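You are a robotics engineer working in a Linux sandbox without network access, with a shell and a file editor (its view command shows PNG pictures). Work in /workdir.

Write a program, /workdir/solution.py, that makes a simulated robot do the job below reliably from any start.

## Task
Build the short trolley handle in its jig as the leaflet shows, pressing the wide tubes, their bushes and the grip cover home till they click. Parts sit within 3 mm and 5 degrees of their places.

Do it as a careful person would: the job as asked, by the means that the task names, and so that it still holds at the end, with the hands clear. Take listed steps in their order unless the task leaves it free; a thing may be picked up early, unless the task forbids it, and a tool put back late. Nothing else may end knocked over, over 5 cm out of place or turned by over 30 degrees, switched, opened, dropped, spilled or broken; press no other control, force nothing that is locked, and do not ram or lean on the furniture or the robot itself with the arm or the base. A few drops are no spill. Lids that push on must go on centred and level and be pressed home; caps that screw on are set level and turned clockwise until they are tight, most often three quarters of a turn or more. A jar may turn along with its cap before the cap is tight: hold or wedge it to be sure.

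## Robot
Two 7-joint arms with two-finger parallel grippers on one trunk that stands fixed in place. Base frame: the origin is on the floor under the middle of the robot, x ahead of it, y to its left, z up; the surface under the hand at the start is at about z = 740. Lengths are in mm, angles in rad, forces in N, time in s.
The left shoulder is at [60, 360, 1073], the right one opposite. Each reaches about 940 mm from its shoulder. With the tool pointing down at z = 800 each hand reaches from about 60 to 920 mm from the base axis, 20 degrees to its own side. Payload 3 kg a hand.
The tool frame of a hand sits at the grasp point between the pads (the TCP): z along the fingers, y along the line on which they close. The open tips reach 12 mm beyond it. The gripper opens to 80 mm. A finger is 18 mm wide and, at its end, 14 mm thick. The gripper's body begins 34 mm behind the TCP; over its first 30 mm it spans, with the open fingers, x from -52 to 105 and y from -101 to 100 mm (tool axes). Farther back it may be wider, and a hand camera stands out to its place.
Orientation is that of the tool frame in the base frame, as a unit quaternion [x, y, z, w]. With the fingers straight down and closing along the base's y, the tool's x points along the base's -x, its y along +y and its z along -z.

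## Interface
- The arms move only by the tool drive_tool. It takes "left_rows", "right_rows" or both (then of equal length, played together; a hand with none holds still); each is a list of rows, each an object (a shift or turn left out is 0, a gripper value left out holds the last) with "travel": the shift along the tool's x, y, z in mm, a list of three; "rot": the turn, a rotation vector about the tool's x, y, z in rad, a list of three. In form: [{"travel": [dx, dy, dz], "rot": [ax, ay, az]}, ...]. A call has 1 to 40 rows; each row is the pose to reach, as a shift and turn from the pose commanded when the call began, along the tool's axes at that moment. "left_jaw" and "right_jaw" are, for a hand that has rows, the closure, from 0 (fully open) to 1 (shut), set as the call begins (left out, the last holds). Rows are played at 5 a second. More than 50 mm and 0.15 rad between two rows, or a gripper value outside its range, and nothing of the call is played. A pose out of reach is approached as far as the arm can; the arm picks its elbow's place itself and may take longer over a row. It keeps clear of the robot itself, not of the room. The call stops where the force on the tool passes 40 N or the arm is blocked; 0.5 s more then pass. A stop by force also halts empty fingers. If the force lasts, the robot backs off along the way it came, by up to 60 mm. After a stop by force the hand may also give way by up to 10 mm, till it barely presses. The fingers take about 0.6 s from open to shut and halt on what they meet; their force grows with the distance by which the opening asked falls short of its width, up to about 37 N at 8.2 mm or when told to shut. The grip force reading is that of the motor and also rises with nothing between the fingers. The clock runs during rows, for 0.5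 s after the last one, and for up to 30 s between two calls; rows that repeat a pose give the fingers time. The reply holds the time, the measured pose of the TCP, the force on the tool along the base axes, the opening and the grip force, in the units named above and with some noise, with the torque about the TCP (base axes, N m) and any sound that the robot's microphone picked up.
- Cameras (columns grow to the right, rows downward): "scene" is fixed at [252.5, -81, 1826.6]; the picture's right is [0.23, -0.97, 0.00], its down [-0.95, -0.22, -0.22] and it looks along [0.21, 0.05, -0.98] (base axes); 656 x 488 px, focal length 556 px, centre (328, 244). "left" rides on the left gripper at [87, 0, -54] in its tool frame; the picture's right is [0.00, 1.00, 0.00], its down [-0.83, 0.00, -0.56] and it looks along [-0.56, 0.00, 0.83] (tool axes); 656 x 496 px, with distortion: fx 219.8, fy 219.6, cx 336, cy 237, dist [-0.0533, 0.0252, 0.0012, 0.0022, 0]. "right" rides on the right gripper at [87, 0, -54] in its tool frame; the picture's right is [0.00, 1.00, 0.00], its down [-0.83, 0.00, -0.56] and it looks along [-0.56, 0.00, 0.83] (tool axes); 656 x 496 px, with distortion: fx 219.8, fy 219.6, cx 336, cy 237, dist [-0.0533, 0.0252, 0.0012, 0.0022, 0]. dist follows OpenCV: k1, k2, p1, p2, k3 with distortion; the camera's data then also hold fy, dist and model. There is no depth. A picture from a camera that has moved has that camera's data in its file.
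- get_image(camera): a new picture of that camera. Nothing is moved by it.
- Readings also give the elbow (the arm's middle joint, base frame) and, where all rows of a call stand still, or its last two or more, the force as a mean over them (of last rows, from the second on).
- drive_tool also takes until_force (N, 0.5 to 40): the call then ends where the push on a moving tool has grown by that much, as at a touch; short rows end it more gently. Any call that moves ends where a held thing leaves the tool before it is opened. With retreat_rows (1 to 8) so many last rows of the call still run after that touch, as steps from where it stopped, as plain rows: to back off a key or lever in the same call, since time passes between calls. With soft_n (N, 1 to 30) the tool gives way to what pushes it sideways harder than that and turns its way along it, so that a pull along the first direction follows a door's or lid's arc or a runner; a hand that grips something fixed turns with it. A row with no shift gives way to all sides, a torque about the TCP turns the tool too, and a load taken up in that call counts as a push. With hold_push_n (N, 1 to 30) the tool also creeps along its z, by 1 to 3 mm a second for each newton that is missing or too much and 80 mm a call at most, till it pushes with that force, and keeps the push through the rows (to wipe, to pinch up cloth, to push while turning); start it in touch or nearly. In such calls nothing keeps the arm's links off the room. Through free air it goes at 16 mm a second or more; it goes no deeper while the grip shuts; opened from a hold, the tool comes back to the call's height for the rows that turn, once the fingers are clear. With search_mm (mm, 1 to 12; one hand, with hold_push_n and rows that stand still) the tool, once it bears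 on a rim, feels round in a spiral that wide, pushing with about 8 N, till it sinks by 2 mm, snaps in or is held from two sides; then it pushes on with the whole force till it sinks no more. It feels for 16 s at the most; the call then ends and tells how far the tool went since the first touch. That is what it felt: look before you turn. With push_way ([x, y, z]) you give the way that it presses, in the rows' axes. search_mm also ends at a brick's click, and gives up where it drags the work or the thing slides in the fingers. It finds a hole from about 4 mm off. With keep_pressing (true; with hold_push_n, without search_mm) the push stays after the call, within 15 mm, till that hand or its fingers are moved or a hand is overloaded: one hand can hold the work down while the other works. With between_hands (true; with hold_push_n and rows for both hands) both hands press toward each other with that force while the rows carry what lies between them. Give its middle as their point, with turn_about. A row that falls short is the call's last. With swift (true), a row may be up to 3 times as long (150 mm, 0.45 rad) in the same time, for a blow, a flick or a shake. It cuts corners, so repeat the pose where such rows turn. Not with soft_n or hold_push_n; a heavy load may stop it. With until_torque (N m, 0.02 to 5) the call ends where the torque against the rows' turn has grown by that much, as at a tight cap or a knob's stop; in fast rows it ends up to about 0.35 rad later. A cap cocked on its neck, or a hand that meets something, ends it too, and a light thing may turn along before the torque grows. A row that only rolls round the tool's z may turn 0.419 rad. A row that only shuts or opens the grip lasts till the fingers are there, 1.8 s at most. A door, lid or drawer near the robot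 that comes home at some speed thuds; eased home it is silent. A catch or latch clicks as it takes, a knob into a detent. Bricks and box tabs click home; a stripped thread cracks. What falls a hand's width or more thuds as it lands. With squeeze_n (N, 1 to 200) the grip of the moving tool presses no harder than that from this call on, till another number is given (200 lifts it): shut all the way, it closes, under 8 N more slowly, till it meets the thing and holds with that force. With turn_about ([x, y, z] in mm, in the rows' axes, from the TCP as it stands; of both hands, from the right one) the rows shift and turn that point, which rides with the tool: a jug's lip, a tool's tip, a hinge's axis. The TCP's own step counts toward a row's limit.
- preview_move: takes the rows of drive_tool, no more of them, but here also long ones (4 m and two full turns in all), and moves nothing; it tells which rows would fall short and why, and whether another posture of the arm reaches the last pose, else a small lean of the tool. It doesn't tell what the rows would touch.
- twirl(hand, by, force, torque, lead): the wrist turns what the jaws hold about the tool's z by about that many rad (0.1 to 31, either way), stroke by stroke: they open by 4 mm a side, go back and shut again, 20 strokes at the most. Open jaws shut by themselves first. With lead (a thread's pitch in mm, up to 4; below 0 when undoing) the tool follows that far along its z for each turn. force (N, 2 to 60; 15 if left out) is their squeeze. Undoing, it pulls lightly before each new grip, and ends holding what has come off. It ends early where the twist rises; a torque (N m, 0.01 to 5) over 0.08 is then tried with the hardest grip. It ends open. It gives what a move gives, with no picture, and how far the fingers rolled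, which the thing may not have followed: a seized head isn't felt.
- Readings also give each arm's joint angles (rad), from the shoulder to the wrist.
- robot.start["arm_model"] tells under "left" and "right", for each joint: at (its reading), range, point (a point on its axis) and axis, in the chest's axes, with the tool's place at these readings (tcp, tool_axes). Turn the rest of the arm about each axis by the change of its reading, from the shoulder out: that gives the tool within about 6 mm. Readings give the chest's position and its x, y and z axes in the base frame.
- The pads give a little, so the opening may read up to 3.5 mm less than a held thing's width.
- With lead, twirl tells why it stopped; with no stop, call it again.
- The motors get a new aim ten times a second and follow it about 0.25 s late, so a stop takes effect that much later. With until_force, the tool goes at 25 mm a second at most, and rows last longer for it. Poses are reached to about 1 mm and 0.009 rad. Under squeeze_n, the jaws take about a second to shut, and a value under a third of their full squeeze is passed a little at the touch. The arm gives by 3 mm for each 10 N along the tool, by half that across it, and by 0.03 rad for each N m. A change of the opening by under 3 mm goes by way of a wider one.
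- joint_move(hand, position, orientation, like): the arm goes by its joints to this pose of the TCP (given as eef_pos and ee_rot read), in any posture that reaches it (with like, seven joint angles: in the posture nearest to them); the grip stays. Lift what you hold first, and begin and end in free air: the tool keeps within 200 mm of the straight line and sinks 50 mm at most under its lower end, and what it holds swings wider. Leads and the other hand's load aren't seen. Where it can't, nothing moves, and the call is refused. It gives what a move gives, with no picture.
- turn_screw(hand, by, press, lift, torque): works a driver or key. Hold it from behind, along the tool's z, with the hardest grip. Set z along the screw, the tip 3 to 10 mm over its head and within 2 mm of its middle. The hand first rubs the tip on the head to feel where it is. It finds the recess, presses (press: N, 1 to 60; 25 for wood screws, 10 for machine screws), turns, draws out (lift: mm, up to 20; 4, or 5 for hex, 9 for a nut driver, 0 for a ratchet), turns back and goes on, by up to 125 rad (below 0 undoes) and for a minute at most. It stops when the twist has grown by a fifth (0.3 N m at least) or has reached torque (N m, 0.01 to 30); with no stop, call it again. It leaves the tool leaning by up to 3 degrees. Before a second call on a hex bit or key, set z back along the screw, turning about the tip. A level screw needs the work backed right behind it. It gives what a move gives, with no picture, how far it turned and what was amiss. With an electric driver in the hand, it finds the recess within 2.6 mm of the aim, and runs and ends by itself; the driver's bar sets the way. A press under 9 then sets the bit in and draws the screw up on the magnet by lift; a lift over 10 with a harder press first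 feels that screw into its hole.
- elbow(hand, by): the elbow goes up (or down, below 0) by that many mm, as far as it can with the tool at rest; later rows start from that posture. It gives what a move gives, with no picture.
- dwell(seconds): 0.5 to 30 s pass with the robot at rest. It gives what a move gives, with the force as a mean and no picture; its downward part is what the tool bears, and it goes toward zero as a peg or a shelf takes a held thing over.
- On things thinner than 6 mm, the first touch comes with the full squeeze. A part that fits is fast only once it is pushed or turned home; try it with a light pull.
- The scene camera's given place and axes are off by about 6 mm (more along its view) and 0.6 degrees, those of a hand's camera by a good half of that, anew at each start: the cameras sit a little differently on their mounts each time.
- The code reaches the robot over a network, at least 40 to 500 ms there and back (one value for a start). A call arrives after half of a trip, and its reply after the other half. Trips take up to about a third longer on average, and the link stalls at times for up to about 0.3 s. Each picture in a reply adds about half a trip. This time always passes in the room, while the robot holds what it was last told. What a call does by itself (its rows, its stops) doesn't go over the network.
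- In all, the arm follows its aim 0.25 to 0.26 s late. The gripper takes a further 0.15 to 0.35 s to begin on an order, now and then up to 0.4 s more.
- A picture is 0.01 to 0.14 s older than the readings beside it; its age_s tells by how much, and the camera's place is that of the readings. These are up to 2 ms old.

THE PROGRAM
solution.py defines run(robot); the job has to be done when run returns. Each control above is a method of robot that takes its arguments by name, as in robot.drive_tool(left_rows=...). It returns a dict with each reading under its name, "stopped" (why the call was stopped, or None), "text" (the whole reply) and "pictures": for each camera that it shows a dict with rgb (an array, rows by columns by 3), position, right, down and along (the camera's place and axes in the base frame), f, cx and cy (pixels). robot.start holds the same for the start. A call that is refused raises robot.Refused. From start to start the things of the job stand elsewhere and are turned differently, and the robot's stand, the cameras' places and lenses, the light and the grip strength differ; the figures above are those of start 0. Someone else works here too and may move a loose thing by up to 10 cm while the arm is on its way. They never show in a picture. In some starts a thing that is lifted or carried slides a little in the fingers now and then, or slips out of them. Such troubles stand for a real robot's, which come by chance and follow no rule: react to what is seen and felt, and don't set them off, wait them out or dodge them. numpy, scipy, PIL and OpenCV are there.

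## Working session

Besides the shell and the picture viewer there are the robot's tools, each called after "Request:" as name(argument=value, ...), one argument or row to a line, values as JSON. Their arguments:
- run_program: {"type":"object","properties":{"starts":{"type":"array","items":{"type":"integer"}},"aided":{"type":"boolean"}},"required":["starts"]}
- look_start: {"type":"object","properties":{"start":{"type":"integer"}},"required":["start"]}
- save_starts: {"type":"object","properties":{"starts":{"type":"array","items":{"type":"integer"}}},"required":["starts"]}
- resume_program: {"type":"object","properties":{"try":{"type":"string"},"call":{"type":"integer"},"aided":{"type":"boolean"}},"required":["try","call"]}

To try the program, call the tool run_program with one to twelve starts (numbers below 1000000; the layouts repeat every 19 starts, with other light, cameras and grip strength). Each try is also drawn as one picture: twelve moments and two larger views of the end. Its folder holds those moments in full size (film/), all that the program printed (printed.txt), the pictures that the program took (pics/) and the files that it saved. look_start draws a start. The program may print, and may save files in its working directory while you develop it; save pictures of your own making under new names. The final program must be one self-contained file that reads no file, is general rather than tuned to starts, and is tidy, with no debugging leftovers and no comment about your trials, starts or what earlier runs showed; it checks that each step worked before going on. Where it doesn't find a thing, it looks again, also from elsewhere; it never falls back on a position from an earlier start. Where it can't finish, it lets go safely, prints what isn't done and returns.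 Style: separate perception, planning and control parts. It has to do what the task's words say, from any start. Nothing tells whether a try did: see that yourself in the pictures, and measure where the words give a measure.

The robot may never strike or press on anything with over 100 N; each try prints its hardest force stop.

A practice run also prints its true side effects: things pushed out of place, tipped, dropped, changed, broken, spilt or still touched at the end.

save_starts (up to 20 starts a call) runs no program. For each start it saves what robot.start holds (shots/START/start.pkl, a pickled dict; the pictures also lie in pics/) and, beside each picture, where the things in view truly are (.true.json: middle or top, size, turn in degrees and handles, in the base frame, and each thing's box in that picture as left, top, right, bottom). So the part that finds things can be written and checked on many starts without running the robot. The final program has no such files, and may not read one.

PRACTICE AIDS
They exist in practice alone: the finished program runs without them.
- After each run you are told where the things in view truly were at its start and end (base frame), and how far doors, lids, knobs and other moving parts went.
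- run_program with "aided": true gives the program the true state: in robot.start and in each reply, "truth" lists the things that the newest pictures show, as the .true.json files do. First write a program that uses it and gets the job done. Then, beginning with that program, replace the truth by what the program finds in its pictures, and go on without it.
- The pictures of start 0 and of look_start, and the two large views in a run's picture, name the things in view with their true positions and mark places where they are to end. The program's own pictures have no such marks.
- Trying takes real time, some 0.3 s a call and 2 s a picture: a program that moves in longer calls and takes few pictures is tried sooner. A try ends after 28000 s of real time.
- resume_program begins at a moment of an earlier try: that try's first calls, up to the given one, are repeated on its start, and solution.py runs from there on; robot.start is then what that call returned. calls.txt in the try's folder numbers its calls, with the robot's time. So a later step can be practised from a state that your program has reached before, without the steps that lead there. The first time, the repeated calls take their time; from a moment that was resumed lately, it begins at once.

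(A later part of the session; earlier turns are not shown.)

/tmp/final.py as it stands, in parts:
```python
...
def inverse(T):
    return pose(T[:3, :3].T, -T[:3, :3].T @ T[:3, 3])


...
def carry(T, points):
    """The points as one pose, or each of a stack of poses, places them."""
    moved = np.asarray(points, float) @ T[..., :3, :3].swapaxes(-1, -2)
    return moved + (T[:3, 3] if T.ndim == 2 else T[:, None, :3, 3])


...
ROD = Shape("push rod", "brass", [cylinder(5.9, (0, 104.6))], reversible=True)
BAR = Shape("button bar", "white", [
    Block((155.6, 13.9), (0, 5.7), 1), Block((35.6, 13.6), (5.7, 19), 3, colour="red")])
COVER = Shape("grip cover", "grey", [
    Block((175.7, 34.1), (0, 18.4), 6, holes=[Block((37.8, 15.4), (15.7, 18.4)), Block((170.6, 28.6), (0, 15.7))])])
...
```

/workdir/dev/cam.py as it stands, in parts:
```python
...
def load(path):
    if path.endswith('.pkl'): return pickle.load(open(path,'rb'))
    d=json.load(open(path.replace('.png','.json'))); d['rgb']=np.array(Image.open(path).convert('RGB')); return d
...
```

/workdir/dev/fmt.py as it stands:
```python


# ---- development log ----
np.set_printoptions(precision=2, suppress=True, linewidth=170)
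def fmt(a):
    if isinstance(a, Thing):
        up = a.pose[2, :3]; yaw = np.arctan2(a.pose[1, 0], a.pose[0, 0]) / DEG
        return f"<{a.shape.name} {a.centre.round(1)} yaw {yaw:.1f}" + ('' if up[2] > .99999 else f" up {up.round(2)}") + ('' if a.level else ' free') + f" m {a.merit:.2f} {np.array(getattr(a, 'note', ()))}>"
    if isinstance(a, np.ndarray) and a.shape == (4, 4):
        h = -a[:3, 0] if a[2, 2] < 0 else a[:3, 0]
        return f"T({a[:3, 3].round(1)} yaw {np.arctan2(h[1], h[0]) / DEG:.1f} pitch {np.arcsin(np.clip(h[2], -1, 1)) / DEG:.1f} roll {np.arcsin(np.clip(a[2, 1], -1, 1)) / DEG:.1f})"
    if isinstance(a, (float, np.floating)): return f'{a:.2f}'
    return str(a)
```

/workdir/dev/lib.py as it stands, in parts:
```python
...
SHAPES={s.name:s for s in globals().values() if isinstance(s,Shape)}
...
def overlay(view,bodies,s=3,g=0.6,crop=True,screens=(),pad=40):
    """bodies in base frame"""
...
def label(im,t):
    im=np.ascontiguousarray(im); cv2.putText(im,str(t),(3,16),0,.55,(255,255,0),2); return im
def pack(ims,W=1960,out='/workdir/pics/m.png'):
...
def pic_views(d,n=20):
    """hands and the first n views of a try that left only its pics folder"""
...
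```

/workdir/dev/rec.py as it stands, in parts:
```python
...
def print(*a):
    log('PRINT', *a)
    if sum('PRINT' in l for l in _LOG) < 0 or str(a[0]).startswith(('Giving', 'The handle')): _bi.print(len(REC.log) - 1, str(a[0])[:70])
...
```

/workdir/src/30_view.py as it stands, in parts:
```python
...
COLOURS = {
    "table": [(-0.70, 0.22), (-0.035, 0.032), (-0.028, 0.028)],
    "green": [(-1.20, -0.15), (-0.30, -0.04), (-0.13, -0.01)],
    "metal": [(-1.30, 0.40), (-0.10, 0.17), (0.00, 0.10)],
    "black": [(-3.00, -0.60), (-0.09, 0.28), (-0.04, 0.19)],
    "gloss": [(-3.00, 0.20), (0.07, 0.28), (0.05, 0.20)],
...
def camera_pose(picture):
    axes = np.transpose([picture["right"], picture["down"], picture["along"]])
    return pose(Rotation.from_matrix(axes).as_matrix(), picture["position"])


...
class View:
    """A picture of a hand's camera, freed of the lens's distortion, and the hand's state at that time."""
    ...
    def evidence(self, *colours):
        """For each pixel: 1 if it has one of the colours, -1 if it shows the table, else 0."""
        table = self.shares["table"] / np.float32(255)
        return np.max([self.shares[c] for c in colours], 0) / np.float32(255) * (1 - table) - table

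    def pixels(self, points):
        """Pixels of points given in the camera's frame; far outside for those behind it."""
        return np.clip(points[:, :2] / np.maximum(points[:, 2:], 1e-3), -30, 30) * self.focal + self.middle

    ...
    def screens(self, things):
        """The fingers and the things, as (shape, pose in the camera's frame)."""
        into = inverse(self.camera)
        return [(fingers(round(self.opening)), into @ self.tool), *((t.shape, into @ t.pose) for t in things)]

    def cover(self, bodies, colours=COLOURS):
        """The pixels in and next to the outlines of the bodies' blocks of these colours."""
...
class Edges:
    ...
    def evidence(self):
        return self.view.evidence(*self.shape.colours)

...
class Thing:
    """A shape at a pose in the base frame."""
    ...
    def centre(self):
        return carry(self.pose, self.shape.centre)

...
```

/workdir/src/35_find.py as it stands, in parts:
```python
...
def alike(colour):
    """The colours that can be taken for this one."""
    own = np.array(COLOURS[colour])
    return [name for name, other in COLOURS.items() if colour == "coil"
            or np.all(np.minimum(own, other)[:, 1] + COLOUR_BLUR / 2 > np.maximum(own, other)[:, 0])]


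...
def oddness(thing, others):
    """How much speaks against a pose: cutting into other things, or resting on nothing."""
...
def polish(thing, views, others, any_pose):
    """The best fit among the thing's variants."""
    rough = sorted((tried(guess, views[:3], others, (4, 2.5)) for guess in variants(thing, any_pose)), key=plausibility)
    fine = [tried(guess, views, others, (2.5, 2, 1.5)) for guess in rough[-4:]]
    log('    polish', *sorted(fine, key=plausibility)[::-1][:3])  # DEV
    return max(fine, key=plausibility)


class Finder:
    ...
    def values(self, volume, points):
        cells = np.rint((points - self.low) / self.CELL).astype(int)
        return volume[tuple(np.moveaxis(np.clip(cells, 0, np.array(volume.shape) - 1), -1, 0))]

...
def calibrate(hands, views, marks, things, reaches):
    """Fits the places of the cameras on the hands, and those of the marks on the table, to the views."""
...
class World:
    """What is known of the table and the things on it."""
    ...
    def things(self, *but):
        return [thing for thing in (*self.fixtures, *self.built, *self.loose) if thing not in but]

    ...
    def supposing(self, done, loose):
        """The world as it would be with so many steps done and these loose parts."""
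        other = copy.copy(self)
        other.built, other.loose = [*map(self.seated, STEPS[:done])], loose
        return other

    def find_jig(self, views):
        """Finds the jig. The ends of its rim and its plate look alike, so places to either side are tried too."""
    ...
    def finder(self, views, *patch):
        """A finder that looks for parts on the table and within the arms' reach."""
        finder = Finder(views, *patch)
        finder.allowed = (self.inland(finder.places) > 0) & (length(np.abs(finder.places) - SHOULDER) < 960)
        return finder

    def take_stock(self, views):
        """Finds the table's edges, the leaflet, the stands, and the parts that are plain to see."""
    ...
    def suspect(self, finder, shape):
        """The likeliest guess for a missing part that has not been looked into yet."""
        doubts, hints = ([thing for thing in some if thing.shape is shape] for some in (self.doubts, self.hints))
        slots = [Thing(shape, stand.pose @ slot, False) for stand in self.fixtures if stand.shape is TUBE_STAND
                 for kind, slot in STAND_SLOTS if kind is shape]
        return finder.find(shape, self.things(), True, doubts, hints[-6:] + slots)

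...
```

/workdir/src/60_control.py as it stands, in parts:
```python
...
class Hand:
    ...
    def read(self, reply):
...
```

View /workdir/runs/032_start217/film.png

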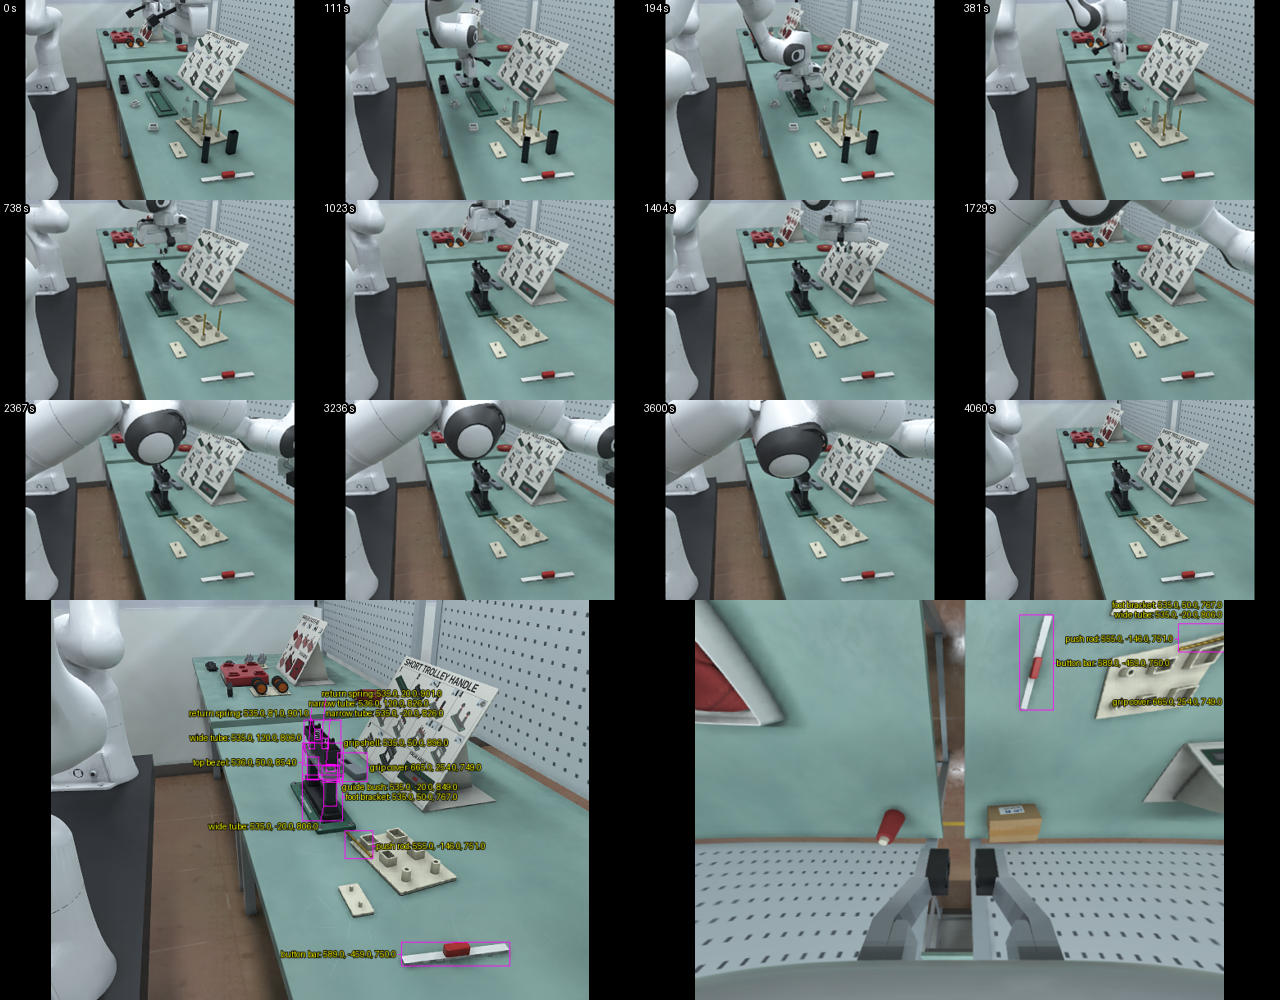

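```bash
cd /workdir; cat dev/lib.py; ls dev; head -3 runs/032_start217/calls.txt; grep -v -E "drive_tool$|get_image$" runs/032_start217/calls.txt | head -20
```

```text
import glob,pickle,json,sys,time,os
os.environ.setdefault('OMP_NUM_THREADS','1'); os.environ.setdefault('OPENBLAS_NUM_THREADS','1')
from PIL import Image
for f in sorted(glob.glob('/workdir/src/*.py')): exec(compile(open(f).read(),f,'exec'))
np.set_printoptions(precision=2, suppress=True, linewidth=170)
def load_rec(d):
    return pickle.load(open(f'{d}/rec.pkl','rb'))
def with_rgb(d,k,r):
    if isinstance(r,dict) and r.get('pictures'):
        r=dict(r); r['pictures']={c:dict(p,rgb=np.array(Image.open(f'{d}/v_{k:04d}_{c}.png').convert('RGB'))) for c,p in r['pictures'].items()}
    return r
class Dummy: pass
def load_views(d,lo=0,hi=10**9):
    """hands, views (with .call, .truth)"""
    log=load_rec(d); rb=Dummy(); rb.start=log[0][2]
    H={s:Hand(rb,s) for s in('left','right')}; H['left'].other,H['right'].other=H['right'],H['left']
    views=[]
    for k,(name,kw,r) in enumerate(log):
        if not isinstance(r,dict): continue
        if 'left_eef_pos' in r:
            for h in H.values(): h.read(r)
        if name=='get_image' and kw['camera'] in H and lo<=k<=hi:
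            v=View(with_rgb(d,k,r)['pictures'][kw['camera']],H[kw['camera']]); v.call=k; v.truth=r.get('truth') or []; views.append(v)
    return H,views
SHAPES={s.name:s for s in globals().values() if isinstance(s,Shape)}
def true_things(views):
    out=[]
    for v in views:
        for t in v.truth:
            if not any(t['name']==o['name'] and length(np.subtract(t['centre'],o['centre']))<5 for o in out): out.append(t)
    return out
def true_pose(t):
    s=SHAPES[t['name']]
    return shift(t['centre'][0],t['centre'][1],t['foot_top_z'][0])@turn(Z*t['yaw']*DEG)
def overlay(view,bodies,s=3,g=0.6,crop=True,screens=(),pad=40):
    """bodies in base frame"""
    C=inverse(view.camera); bodies=[(sh,C@T) for sh,T in bodies]; screens=[(sh,C@T) for sh,T in screens]
    im=cv2.resize((255*(view.rgb/255.)**g).astype(np.uint8),None,fx=s,fy=s,interpolation=cv2.INTER_CUBIC); allp=[]
    for i,(sh,T) in enumerate(bodies):
        e=Edges(view,sh,T,bodies[:i]+bodies[i+1:]+list(screens))
        if not len(e.points): continue
        px=(view.pixels(carry(T,e.points))+.5)*s-.5; allp.append(px)
        for u,v in px: cv2.circle(im,(int(round(u*8)),int(round(v*8))),6,(255,0,0),-1,cv2.LINE_AA,3)
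    if crop and allp:
        a=np.vstack(allp); lo=np.maximum(a.min(0)-pad,0).astype(int); hi=(a.max(0)+pad).astype(int); im=im[lo[1]:hi[1],lo[0]:hi[0]]
    elif crop: im=im[:20,:20]
    return np.ascontiguousarray(im)
def label(im,t):
    im=np.ascontiguousarray(im); cv2.putText(im,str(t),(3,16),0,.55,(255,255,0),2); return im
def pack(ims,W=1960,out='/workdir/pics/m.png'):
    rows=[[]]
    for im in ims:
        im=im[:,:W]
        if im.ndim==2: im=np.dstack([im]*3)
        if sum(i.shape[1] for i in rows[-1])+im.shape[1]>W: rows.append([])
        rows[-1].append(im.astype(np.uint8))
    R=[]
    for r in rows:
        H=max(i.shape[0] for i in r); R.append(np.hstack([np.pad(i,((0,H-i.shape[0]),(0,0),(0,0))) for i in r]))
    W=max(a.shape[1] for a in R)
    Image.fromarray(np.vstack([np.pad(a,((0,0),(0,W-a.shape[1]),(0,0))) for a in R])).save(out)
exec(open('/workdir/dev/fmt.py').read())
LOG=[]
def log(*a):
    LOG.append(' '.join(map(fmt,a)))
    if os.environ.get('V'): print(LOG[-1])
import re
def run_mounts(d,H):
    """sets the mounts as the run calibrated them; gives the jig pose"""
    l=[l for l in open(f'{d}/log.txt') if ' cal <' in l][-1]
    a=[np.array(x.split(),float) for x in re.findall(r'\[([-\d\. e]+)\]',l)]
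    for h,x in zip(H.values(),a[1:]): h.mount=h.given_mount@twist(x[:6]/[1,1,1,57.3,57.3,57.3])
    return shift(*a[0][:2],TABLE)@turn(Z*float(l.split('yaw')[1].split()[0])*DEG)
def true_scene(d,views):
    tt=true_things(views); things=[Thing(SHAPES[t['name']],true_pose(t)) for t in tt if t['name'] in SHAPES and t['tilt']==0 and t['name']!='leaflet']
    return things+[Thing(JIG,pickle.load(open('/workdir/keep/cal0.pkl','rb'))[int(d.split('start')[1])%19][1])]
def show_mount(h): return untwist(inverse(h.given_mount)@h.mount)*[1,1,1,57.3,57.3,57.3]
def set_mounts(d,H):
    m=eval([l for l in open(f'{d}/log.txt') if ' MOUNTS ' in l][-1].split('MOUNTS')[1])
    for h,T in zip(H.values(),m): h.mount=np.array(T)
def view_at(d,*calls):
    out=[]
    for k in calls:
        H,v=load_views(d,k,k); set_mounts(d,H); out+=v
    return out
load_rec=lru_cache(2)(load_rec)
def cal_calls(d): return [int(l.split()[0]) for l in open(f'{d}/log.txt') if ' cal <' in l]
def first_cal(d):
    H,views=load_views(d,0,cal_calls(d)[0]); W=World()
    for k in (1,2,3,4):
        if not W.jig: W.find_jig(views[:k])
    W.find_jig(views)
    for reaches in ((24,16,10,6),(12,9,5,2.5,1.5)): calibrate(list(H.values()),views,[W.jig],[],reaches)
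    return H,views,W
def parse_frame(l):
    a=np.array(re.search(r'\[(.*?)\]',l)[1].split(),float); return shift(*a)@turn(Z*float(l.split('yaw')[1].split()[0])*DEG)
def confirms(d):
    """(number of parts built, frame before, calls of the views) for each confirmed step"""
    out=[]; looks=[]; fr=None
    for l in open(f'{d}/log.txt'):
        k=l.split()[0] if l.split() else ''
        if ' cal <' in l: fr=at_height(parse_frame(l),TABLE); jig=fr
        elif ' pressed ' in l: looks=[]
        elif '. look' in l: looks.append(int(k))
        elif ' frame T' in l: out.append((len(out)+1,jig,fr,list(looks))); fr=parse_frame(l)
    return out
def load_snap(d,k):
    """world and hands as they were at the last plan up to call k"""
    S=pickle.load(open(f'{d}/snap.pkl','rb')); s=S[max(j for j in S if j<=k)]
    rb=Dummy(); rb.start=load_rec(d)[0][2]; B=Builder(rb); W=B.world
    for key in('fixtures','built','loose','hints'): setattr(W,key,[Thing(SHAPES[n],*r) for n,*r in s[key]])
    W.frame,W.clutter,W.sides,W.jig=s['frame'],s['clutter'],s['sides'],W.fixtures[0]
    for h,x in zip(B.hands,s['hands']): h.__dict__.update(x); h.load=h.load and SHAPES[h.load]
    return B,W,B.hands
def pic_views(d,n=20):
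    """hands and the first n views of a try that left only its pics folder"""
    rb=Dummy(); rb.start=pickle.load(open('/workdir/shots/%s/start.pkl'%d.split('start')[1],'rb'))
    H={s:Hand(rb,s) for s in('left','right')}; H['left'].other,H['right'].other=H['right'],H['left']; views=[]
    for f in [f for f in sorted(glob.glob(d+'/pics/*.png')) if '/000_' not in f][:n]:
        p=dict(json.load(open(f[:-3]+'json')),rgb=np.array(Image.open(f).convert('RGB'))); h=H[f.split('_')[-1][:-4]]
        h.tool=camera_pose(p)@inverse(h.given_mount); views.append(View(p,h)); views[-1].call=int(f.split('/')[-1][:3])
    return H,views
base.py
build.sh
cam.py
ctl.py
dims.py
drops.py
e1.py
e10.py
e11.py
e12.py
e2.py
e3.py
e4.py
e5.py
e6.py
e7.py
e8.py
e9.py
ed.py
fmt.py
inhand.py
inner.py
jt.py
laymap.py
lib.py
mont.py
p1.py
pics.py
rec.py
s.sh
sum.py
t1.py
t10.py
t11.py
t12.py
t13.py
t14.py
t15.py
t16.py
t17.py
t18.py
t18.sh
t19.py
t2.py
t20.py
t21.py
t3.py
t4.py
t5.py
t6.py
t7.py
t8.py
t9.py
truth.py
x1.py
1 3.0 s drive_tool
2 4.9 s drive_tool
3 5.1 s get_image
380 814.3 s joint_move
929 2040.8 s joint_move
1039 2311.1 s joint_move
1400 3100.5 s joint_move
1668 3710.6 s joint_move
```

Request:
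save_starts(
  starts=[217,219],
)

```text
shots/217: start.pkl, pics/000_scene.true.json, pics/000_right.true.json, pics/000_left.true.json
shots/219: start.pkl, pics/000_scene.true.json, pics/000_right.true.json, pics/000_left.true.json
```

```bash
cd /workdir; sed -n 340,470p runs/032_start217/calls.txt | awk '{printf "%s:%s%s ", $1,$2,substr($4,1,1)}'; echo; ls runs/032_start217/pics/*.png | xargs -n1 basename | sort -n | sed 's/.png//; s/_right/r/; s/_left/l/' | head -175 | tr '\n' ' '; cat dev/t17.py; cat dev/t21.py
```

```text
340:733.9d 341:738.0d 342:738.2g 343:741.5d 344:742.6d 345:743.7d 346:744.8d 347:745.9d 348:749.3d 349:750.8d 350:752.1d 351:752.3g 352:755.4d 353:755.6g 354:762.2d 355:763.9d 356:767.7d 357:767.9g 358:769.0d 359:774.7d 360:778.9d 361:779.1g 362:780.4d 363:782.1d 364:783.2d 365:784.3d 366:785.4d 367:786.8d 368:788.7d 369:794.6d 370:794.8g 371:798.1d 372:799.4d 373:800.5d 374:803.5d 375:805.1d 376:806.4d 377:806.6g 378:810.6d 379:811.7d 380:814.3j 381:818.7d 382:818.9g 383:825.2d 384:828.3d 385:828.5g 386:833.2d 387:833.4g 388:834.4d 389:837.6d 390:838.8d 391:839.0g 392:840.3d 393:842.6d 394:843.9d 395:845.8d 396:850.7d 397:854.0d 398:854.2g 399:857.2d 400:857.4g 401:860.7d 402:860.9g 403:865.7d 404:865.9g 405:870.2d 406:870.4g 407:874.2d 408:874.4g 409:877.5d 410:877.6g 411:881.5d 412:881.7g 413:885.1d 414:885.3g 415:889.9d 416:890.1g 417:892.3d 418:892.5g 419:896.4d 420:896.5g 421:900.9d 422:901.1g 423:905.7d 424:905.9g 425:910.2d 426:910.4g 427:912.6d 428:912.8g 429:917.3d 430:920.0d 431:920.2g 432:924.3d 433:924.5g 434:929.2d 435:929.4g 436:930.9d 437:934.0d 438:936.9d 439:937.0g 440:938.3d 441:940.6d 442:941.7d 443:943.0d 444:944.9d 445:949.8d 446:950.0g 447:954.3d 448:955.6d 449:961.3d 450:962.9d 451:964.4d 452:964.6g 453:970.4d 454:970.6g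 455:974.8d 456:979.1d 457:979.3g 458:982.0d 459:982.2g 460:986.0d 461:986.2g 462:990.1d 463:990.3g 464:994.7d 465:998.2d 466:1000.9d 467:1001.1g 468:1003.7d 469:1003.9g 470:1006.5d 
000l 000r 000_scene 003l 006l 009l 011l 014l 016l 019l 021l 024l 026l 032r 034r 037r 039r 042r 044r 047r 049r 052r 055r 057r 060r 062r 066l 069l 071l 074l 081r 085r 093r 101r 104r 106r 111r 121r 129r 131r 134r 138r 146r 154r 156r 158r 163r 169r 171r 179r 181r 185l 189l 196l 205l 207l 210r 212r 217r 224r 232r 234r 236r 238r 242r 250r 259r 261r 264l 268l 276l 278l 280l 282l 284l 286l 289l 291l 293l 297l 304l 312l 315l 319l 323l 333l 341l 344l 347l 352l 354l 356l 358l 360l 364l 366l 369l 371l 375r 379r 386r 395r 397r 401l 406l 415l 422l 427l 431r 433r 437r 444r 446r 448r 450r 453r 455r 457r 459r 461r 463r 465r 467r 469r 471r 473r 475r 479r 481r 483r 487r 494r 500r 503r 506l 508l 510l 512l 516l 518l 520l 522l 524l 529r 531r 533r 535r 537r 539r 541r 543r 545r 547r 549r 551r 553r 556r 558r 560r 562r 564r 566r 568r 571r 573r 575r 577r 579r 581r 584r 586r 588r 590r 592r 594r """survey replay on recorded runs"""
exec(open('/workdir/dev/lib.py').read())
cv2.setNumThreads(1)
for d in sys.argv[1:]:
    t0=time.time(); H,views,W=first_cal(d); tt=true_things(views)
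    W.take_stock(views)
    def e(t): return min([length(t.centre-o['centre']) for o in tt if o['name']==t.shape.name]+[999])
    print(d[5:],'%.0fs'%(time.time()-t0),[t.shape.name[:3] for t in W.fixtures[1:]],' '.join(f"{t.shape.name}:{e(t):.1f}/{t.merit*100:.0f}"+('' if t.upright else '^') for t in W.things() if t.shape not in (LEAFLET_ROOM,JIG) and (t.merit<.5 or e(t)>3 or not t.upright)),'MISSING',[q.name for q in PARTS if W.missing(q)],len(W.clutter),flush=True)
exec(open('/workdir/dev/lib.py').read())
B,W,hands=load_snap('runs/024_start52',432)
def kind(p): return p and ('seat' if p.step else 'relay' if p.relay else 'rough' if p.rough else 'shove %s'%((p.goal-p.thing.pose)[:2,3].round()) if p.shove else 'table')+' '+p.hand.side+' '+fmt(p.thing.pose@p.grasp)+' w%.0f'%p.opening
rod=W.parts(ROD)[0]
def test(part):
    W.loose=[t for t in W.loose if t.shape is not ROD]+[part]
    t=time.time(); LOG.clear(); p=plan_part(W,hands,part)
    print(carry(inverse(W.frame),part.centre).round(),'%.0f'%(np.arccos(abs(part.pose[:3,2]@W.frame[:3,1]))/DEG),LOG[-1],'%.0fs'%(time.time()-t),kind(p),flush=True)
if sys.argv[1]=='0': test(rod)
rng=np.random.default_rng(int(sys.argv[1]))
for _ in range(10):
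    while 1:
        T=W.frame@shift(rng.uniform(-40,40),rng.uniform(-18,18),28.5)@turn(Z*rng.uniform(0,np.pi))@turn(X*np.pi/2)@shift(z=-52.3)
        if oddness(Thing(ROD,T,False),W.built)<.01: break
    test(Thing(ROD,T,False))
```

```bash
cd /workdir; cat >> dev/lib.py <<'E'
def pic_list(d): return sorted((int(f.split('/')[-1].split('_')[0]),f) for f in glob.glob(d+'/pics/*.png') if '/000_' not in f)
def pics_at(d,H,lo,hi,opening=None):
    views=[]
    for k,f in pic_list(d):
        if lo<=k<=hi:
            p=dict(json.load(open(f[:-3]+'json')),rgb=np.array(Image.open(f).convert('RGB'))); h=H[f.split('_')[-1][:-4]]
            h.tool=camera_pose(p)@inverse(h.given_mount)
            if opening is not None: h.opening=opening
            views.append(View(p,h)); views[-1].call=k
    return views
def pic_world(d):
    """hands and world after the survey, from the pics of a try without a record (cached)"""
    H,views=pic_views(d,0); cache=f'{d}/world.pkl'; W=World()
    if not os.path.exists(cache):
        H,views=pic_views(d,27); W.find_jig(views[:1]); W.find_jig(views[:19])
        for reaches in ((24,16,10,6),(12,9,5,2.5,1.5)): calibrate(list(H.values()),views[:19],[W.jig],[],reaches)
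        W.take_stock(views[:19])
        calibrate(list(H.values()),views,[t for t in W.things() if t.level and not t.shape.round],W.things(),reaches=(4,2.5,1.5,1.5))
        f=lambda ts:[(t.shape.name,t.pose,t.level,t.merit) for t in ts]
        pickle.dump((f(W.fixtures),f(W.loose),W.clutter,W.sides,[h.mount for h in H.values()]),open(cache,'wb'))
    a,b,W.clutter,W.sides,m=pickle.load(open(cache,'rb'))
    W.fixtures,W.loose=([Thing(SHAPES[n],*r) for n,*r in x] for x in (a,b)); W.jig=W.fixtures[0]; W.frame=W.jig.pose
    for h,T in zip(H.values(),m): h.mount=T
    return H,W
E
cat > dev/t22.py <<'E'
exec(open('/workdir/dev/lib.py').read())
d='runs/032_start217'; H,W=pic_world(d)
W=W.supposing(11,[t for t in W.loose if t.shape in(BAR,COVER) or t.shape is ROD and t.centre[0]>630])
print(*map(fmt,W.things()),sep='\n')
os.environ['V']='1'
views=pics_at(d,H,444,450,0)
g=W.suspect(W.finder(views,(580,-200,740),(220,220)),ROD)
ims=[]
for lo,hi in((453,459),(461,467)):
    vs=pics_at(d,H,lo,hi,0); p=polish(g,vs,W.things(),True); print(fmt(p),oddness(p,W.things()))
    ims+=[label(overlay(v,[(ROD,p.pose)],s=3,g=1,pad=60),v.call) for v in vs]
pack(ims)
E
time python dev/t22.py
```

```text
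<jig [534.9  50.8 747.2] yaw -90.0 m 0.53 []>
<room for the leaflet [826.4 171.9 873.1] yaw -87.9 up [0.   0.82 0.57] free m 0.00 []>
<tube stand [ 614.8 -209.2  754.8] yaw -81.8 m 0.82 []>
<spring stand [ 494.5 -300.5  748. ] yaw 89.9 m 0.78 []>
<foot bracket [534.9  50.8 766.8] yaw -90.0 free m 0.00 []>
<wide tube [534.8 -19.2 806. ] yaw -90.0 free m 0.00 []>
<wide tube [535.  120.8 806. ] yaw -90.0 free m 0.00 []>
<guide bush [534.8 -19.2 848.9] yaw -90.0 free m 0.00 []>
<guide bush [535.  120.8 848.9] yaw -90.0 free m 0.00 []>
<narrow tube [534.8 -19.2 825.9] yaw -90.0 free m 0.00 []>
<narrow tube [535.  120.8 825.9] yaw -90.0 free m 0.00 []>
<top bezel [534.9  50.8 854. ] yaw -90.0 free m 0.00 []>
<grip shell [534.9  50.8 895.9] yaw -90.0 free m 0.00 []>
<return spring [534.9  20.8 901. ] yaw -90.0 free m 0.00 []>
<return spring [534.9  80.8 901. ] yaw -90.0 free m 0.00 []>
<push rod [ 652.8 -268.2  800.3] yaw -82.0 up [-0.01 -0.01  1.  ] free m 0.71 []>
<button bar [ 588.3 -457.5  749.5] yaw 174.2 m 0.62 []>
<grip cover [665.8 254.7 749.2] yaw -83.0 m 0.77 []>
    polish <push rod [ 417.4 -160.5  896.4] yaw 26.6 up [-0.4  -0.1  -0.91] free m -0.08 [0.76 0.52 0.4 ]>
    polish <push rod [ 395.1 -178.1  846.5] yaw -171.0 up [0.43 0.1  0.9 ] free m -0.09 [0.75 0.43 0.31]>
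    polish <push rod [ 357.5 -232.5  762.1] yaw 23.1 up [ 0.62 -0.72 -0.31] free m 0.31 [0.61 0.41 0.43]>
    ? <push rod [ 357.5 -232.5  762.1] yaw 23.1 up [ 0.62 -0.72 -0.31] free m 0.31 [0.61 0.41 0.43]>
    polish <push rod [ 347.7 -235.1  740.4] yaw 0.1 up [ 0.67 -0.74 -0.  ] free m -0.10 [0.11 0.1  0.55]>
<push rod [ 347.7 -235.1  740.4] yaw 0.1 up [ 0.67 -0.74 -0.  ] free m -0.10 [0.11 0.1  0.55]> 0.3741379310344828
    polish <push rod [ 350.9 -236.4  751.8] yaw 21.3 up [ 0.63 -0.71 -0.31] free m -0.24 [0.08 0.14 0.27]>
<push rod [ 350.9 -236.4  751.8] yaw 21.3 up [ 0.63 -0.71 -0.31] free m -0.24 [0.08 0.14 0.27]> 0.33620689655172414
real	0m43.037s
user	0m42.752s
sys	0m1.527s
```

View /workdir/pics/m.png

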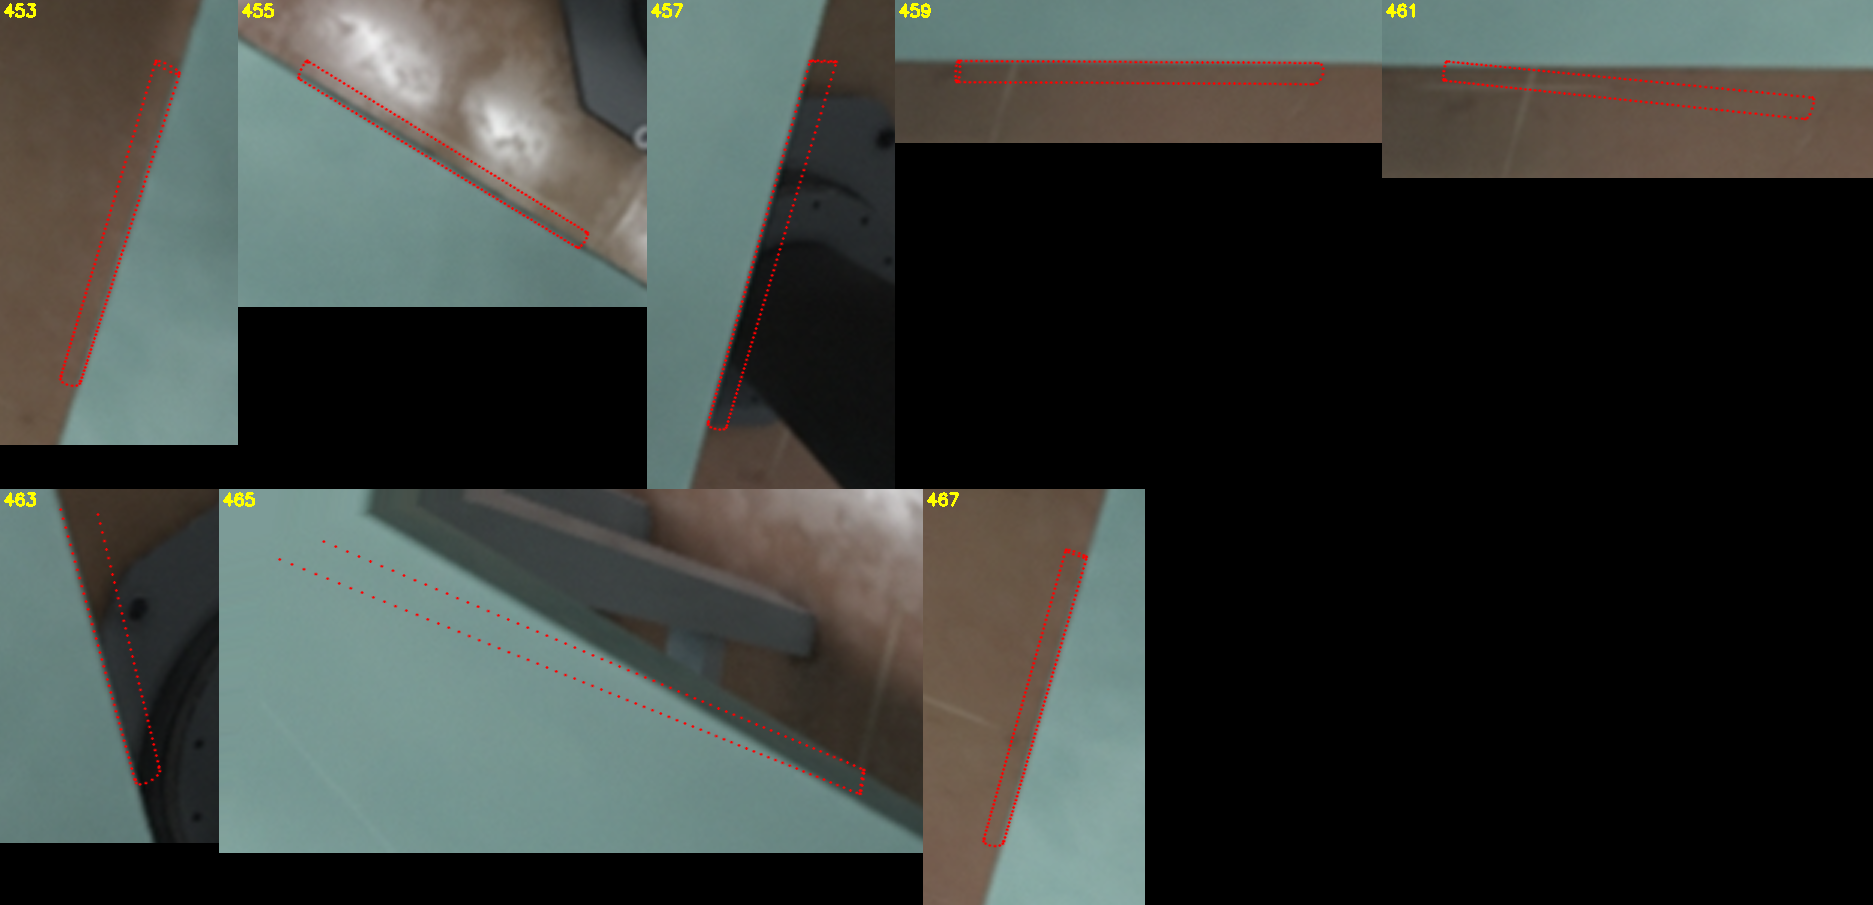

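```bash
cd /workdir; cat > dev/t22.py <<'E'
exec(open('/workdir/dev/lib.py').read())
d='runs/032_start217'; H,W=pic_world(d)
W=W.supposing(11,[t for t in W.loose if t.shape in(BAR,COVER) or t.shape is ROD and t.centre[0]>630])
for c in COLOURS: print(c,alike(c))
views=pics_at(d,H,444,450,0); ims=[]
for v in views:
    u,w=v.pixels(carry(inverse(v.camera),[[590,-190,750]]))[0].astype(int); sl=np.s_[max(w-75,0):w+75,max(u-90,0):u+90]
    e=v.evidence('brass'); m=np.minimum(e,~v.cover(v.screens(W.things()),alike('brass')))
    g=lambda x:np.dstack([127+127*x]*3)
    ims.append(cv2.resize(np.vstack([v.rgb[sl],g(e)[sl],g(m)[sl]]).astype('u1'),None,fx=2,fy=2))
pack(ims)
E
python dev/t22.py; cat dev/drops.py
```

```text
table ['table', 'green', 'metal', 'black', 'steel', 'coil']
green ['table', 'green', 'black']
metal ['table', 'metal', 'black', 'gloss', 'grey', 'white', 'steel', 'coil']
black ['table', 'green', 'metal', 'black', 'gloss', 'grey', 'white', 'beige', 'coil']
gloss ['metal', 'black', 'gloss', 'grey', 'white', 'steel', 'coil']
grey ['metal', 'black', 'gloss', 'grey', 'white', 'steel', 'coil']
white ['metal', 'black', 'gloss', 'grey', 'white', 'beige', 'steel', 'coil']
beige ['black', 'white', 'beige', 'steel', 'brass']
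steel ['table', 'metal', 'gloss', 'grey', 'white', 'beige', 'steel', 'coil']
coil ['table', 'green', 'metal', 'black', 'gloss', 'grey', 'white', 'beige', 'steel', 'coil', 'brass', 'red']
brass ['beige', 'brass']
red ['red']
import sys,re,pickle
for d in sys.argv[1:]:
    L=open(d+'/log.txt').read().split('\n'); rec=None; n=0
    for i,l in enumerate(L):
        if ' GRIP ' in l: g=l.split(); n+=1
        if 'slipped out' in l or 'PRINT' in l and 'left the' in l:
            rec=rec or pickle.load(open(d+'/rec.pkl','rb')); k=int(l.split()[0]); k0=int(g[0])-1; s=g[4]
            R=[r for _,_,r in rec[k0:k+1] if isinstance(r,dict) and 'clock' in r and s+'_grip_width' in r]
            print(d[5:],f'#{n}',k,*g[2:5],'t %.1f'%(R[-1]['clock']-R[0]['clock']),'w',[r[s+'_grip_width'] for r in R][-4:],'F',R[0][s+'_grasp_force'],'z',round(R[-1][s+'_eef_pos'][2]))
```

View /workdir/pics/m.png

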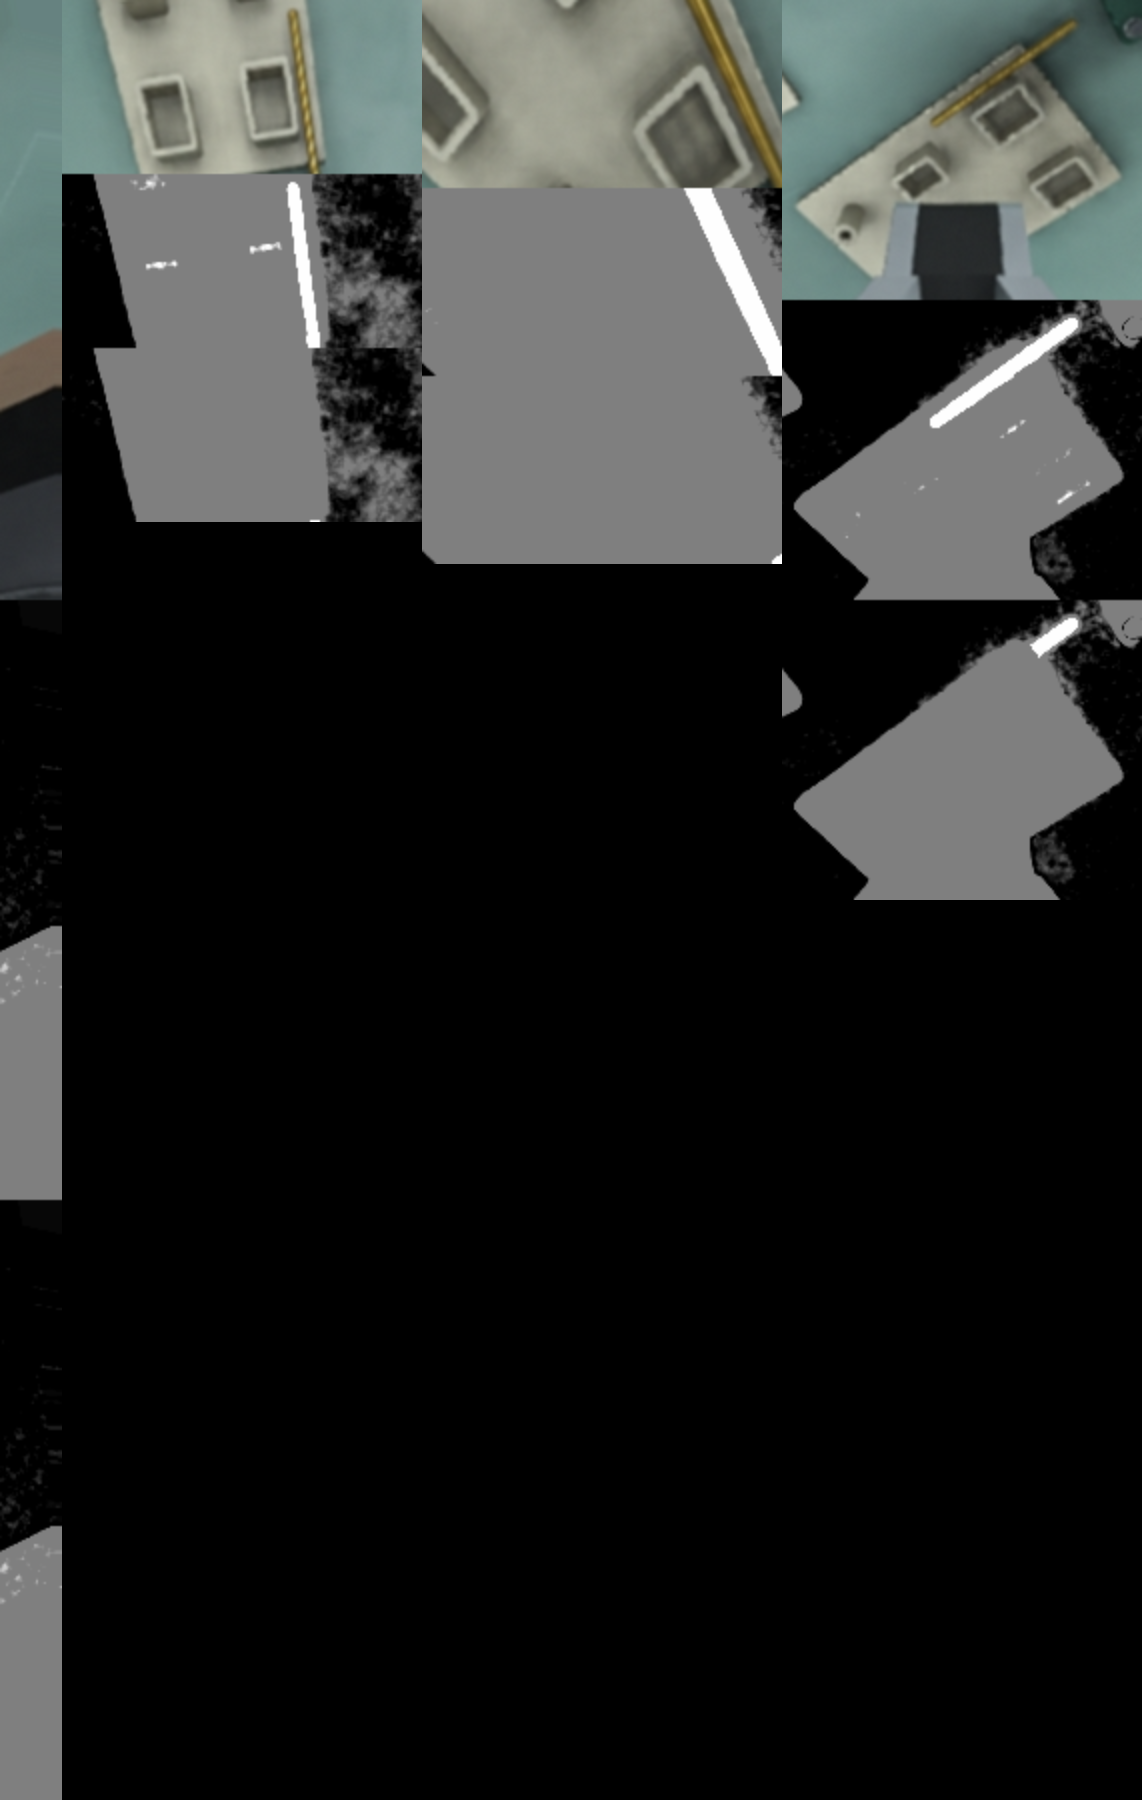

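```bash
cd /workdir; for f in t14 t15 t19 t20; do echo "--- $f"; cat dev/$f.py; done; nproc; ls runs/*/snap.pkl | wc -l; grep -l "slipped out" runs/*/log.txt | wc -l; cat dev/fmt.py
```

```text
--- t14
"""offline: parts lying close to the handle"""
__name__='x'; exec(open('/workdir/dev/t9.py').read())
s=int(sys.argv[1]); rng=np.random.default_rng(s)
for done in (2,4,6,7,8,10,12,13,14):
    step=STEPS[done]
    W,hands=load_world(s); hands[0].other,hands[1].other=hands[::-1]
    need=[st.shape for st in STEPS[done+1:]]; loose=[]
    for t in W.loose:
        if t.shape in need: need.remove(t.shape); loose.append(t)
    W=W.supposing(done,loose); ter=Terrain(W)
    while 1:
        rest=step.shape.rests[rng.integers(len(step.shape.rests))]
        part=Thing(step.shape,shift(*W.jig.centre[:2]+rng.uniform(-1,1,2)*[90,120],TABLE)@turn(Z*rng.uniform(0,6.3))@rest)
        if ter.depth(part.skin(3),0)<.1: break
    W.loose.append(part)
    t=time.time(); LOG.clear(); p=plan_part(W,hands,part)
    print(fmt(part)[:70],(part.centre-W.jig.centre)[:2].round(),LOG[-1],'%.0fs'%(time.time()-t),p and ('seat' if p.step else 'relay' if p.relay else 'rough' if p.rough else 'shove %s %s'%((p.goal-part.pose)[:2,3].round(),fmt(part.pose@p.grasp)) if p.shove else 'table'),flush=True)
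--- t15
"""first calibration from perturbed mounts"""
exec(open('/workdir/dev/lib.py').read())
cv2.setNumThreads(1)
rng=np.random.default_rng(1)
for d in sys.argv[1:]:
    k=int([l for l in open(f'{d}/log.txt') if ' cal <' in l][0].split()[0])
    H,views=load_views(d,0,k); hands=list(H.values()); set_mounts(d,H); true=[h.mount for h in hands]; out=[]
    for trial in range(1,5):
        given=[h.given_mount if trial==0 else T@twist(rng.normal(size=6)*[5,5,11,.01,.01,.01]) for h,T in zip(hands,true)]
        def reset():
            for h,T in zip(hands,given): h.mount=T
        res=''
        for way in 'BCD':
            t0=time.time(); reset(); W=World(); W.find_jig(views[:1])
            if not W.jig: W.find_jig(views[:2])
            if way in 'BD':
                W.jig.pose=refit(W.jig,views,[],[15,15,0,0,0,0.1],reaches=(14,10,7)).pose
            if way in 'CD': calibrate(hands,views,[W.jig],[],reaches=(24,16,10,6))
            calibrate(hands,views,[W.jig],[],reaches=(12,9,5,2.5,1.5))
            e=max(length(untwist(inverse(T)@h.mount)[:3]) for h,T in zip(hands,true))
            res+=f' {way}{e:.1f}'
        out.append(res)
    print(d[5:],*out,'%.0fs'%(time.time()-t0),sep=' |',flush=True)
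--- t19
exec(open('/workdir/dev/lib.py').read())
for f in sys.argv[1:]: exec(open(f).read())
ims=[]
d='runs/023_start44'; rec=load_rec(d)
ks=[k for k in range(478,497) if rec[k][0]=='get_image']
print(ks)
t=Thing(SPRING,shift(497.3,97.3,TABLE))
cases=[]
for k in ks:
    tt=[x for x in rec[k][2].get('truth',[]) if x['name']=='return spring']
    cases.append((d,k,[Thing(SPRING,true_pose(x)) for x in tt if abs(x['centre'][0]-497)<10] or [t]))
d2='runs/023_start24'
c=Thing(COVER,shift(835.4,228.2,TABLE)@turn(Z*25.6*DEG)@about(COVER.centre,turn(X*np.pi)))
cases+=[(d2,k,[c]) for k in (600,604)]
for d,k,(t,) in cases:
    v,=view_at(d,k)
    f=refit(t,[v],[],[2,2,0,0,0,.05],reaches=(5,2.5,1.5))
    print(d,k,t.centre,round(f.merit,2),DEBUG['like'],round(length(v.camera[:3,3]-t.centre)))
    e=v.evidence(t.shape.colour)
    im=np.dstack([np.maximum(e,0)*255,np.maximum(-e,0)*90,0*e]).astype(np.uint8)
    ims+=[label(cv2.resize(v.rgb,None,fx=.74,fy=.74),k),cv2.resize(im,None,fx=.74,fy=.74)]
pack(ims)
--- t20
"""measure_grasp with free rotation (as after a balk) on unmoved parts: false rotations"""
exec(open('/workdir/dev/lib.py').read())
for d in sys.argv[1:]:
    g=None; out=[]
    for l in open(f'{d}/log.txt'):
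        k,_,t=l.strip().partition(' ')
        if t.startswith('GRIP'): m=re.match(r'GRIP (\w+ \w+) (\w+) (.*)',t); g=(int(k),SHAPES[m[1]],np.array(eval(m[3])))
        if t.startswith('grasp') and g:
            v0,v=view_at(d,g[0],int(k)); h=v.hand; h.tool=v.tool; h.load,h.grasp=g[1:]; h.balks=1
            measure_grasp(h,[v]); x=re.search(r'\[.*',LOG[-1])[0]
            if 'SLID' in LOG[-1] or h.overhang: out.append(f'{k} {g[1].name} {"O" if h.overhang else ""}{x}')
            g=None
    print(d,*out,flush=True)
2
24
21


# ---- development log ----
np.set_printoptions(precision=2, suppress=True, linewidth=170)
def fmt(a):
    if isinstance(a, Thing):
        up = a.pose[2, :3]; yaw = np.arctan2(a.pose[1, 0], a.pose[0, 0]) / DEG
        return f"<{a.shape.name} {a.centre.round(1)} yaw {yaw:.1f}" + ('' if up[2] > .99999 else f" up {up.round(2)}") + ('' if a.level else ' free') + f" m {a.merit:.2f} {np.array(getattr(a, 'note', ()))}>"
    if isinstance(a, np.ndarray) and a.shape == (4, 4):
        h = -a[:3, 0] if a[2, 2] < 0 else a[:3, 0]
        return f"T({a[:3, 3].round(1)} yaw {np.arctan2(h[1], h[0]) / DEG:.1f} pitch {np.arcsin(np.clip(h[2], -1, 1)) / DEG:.1f} roll {np.arcsin(np.clip(a[2, 1], -1, 1)) / DEG:.1f})"
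    if isinstance(a, (float, np.floating)): return f'{a:.2f}'
    return str(a)
```

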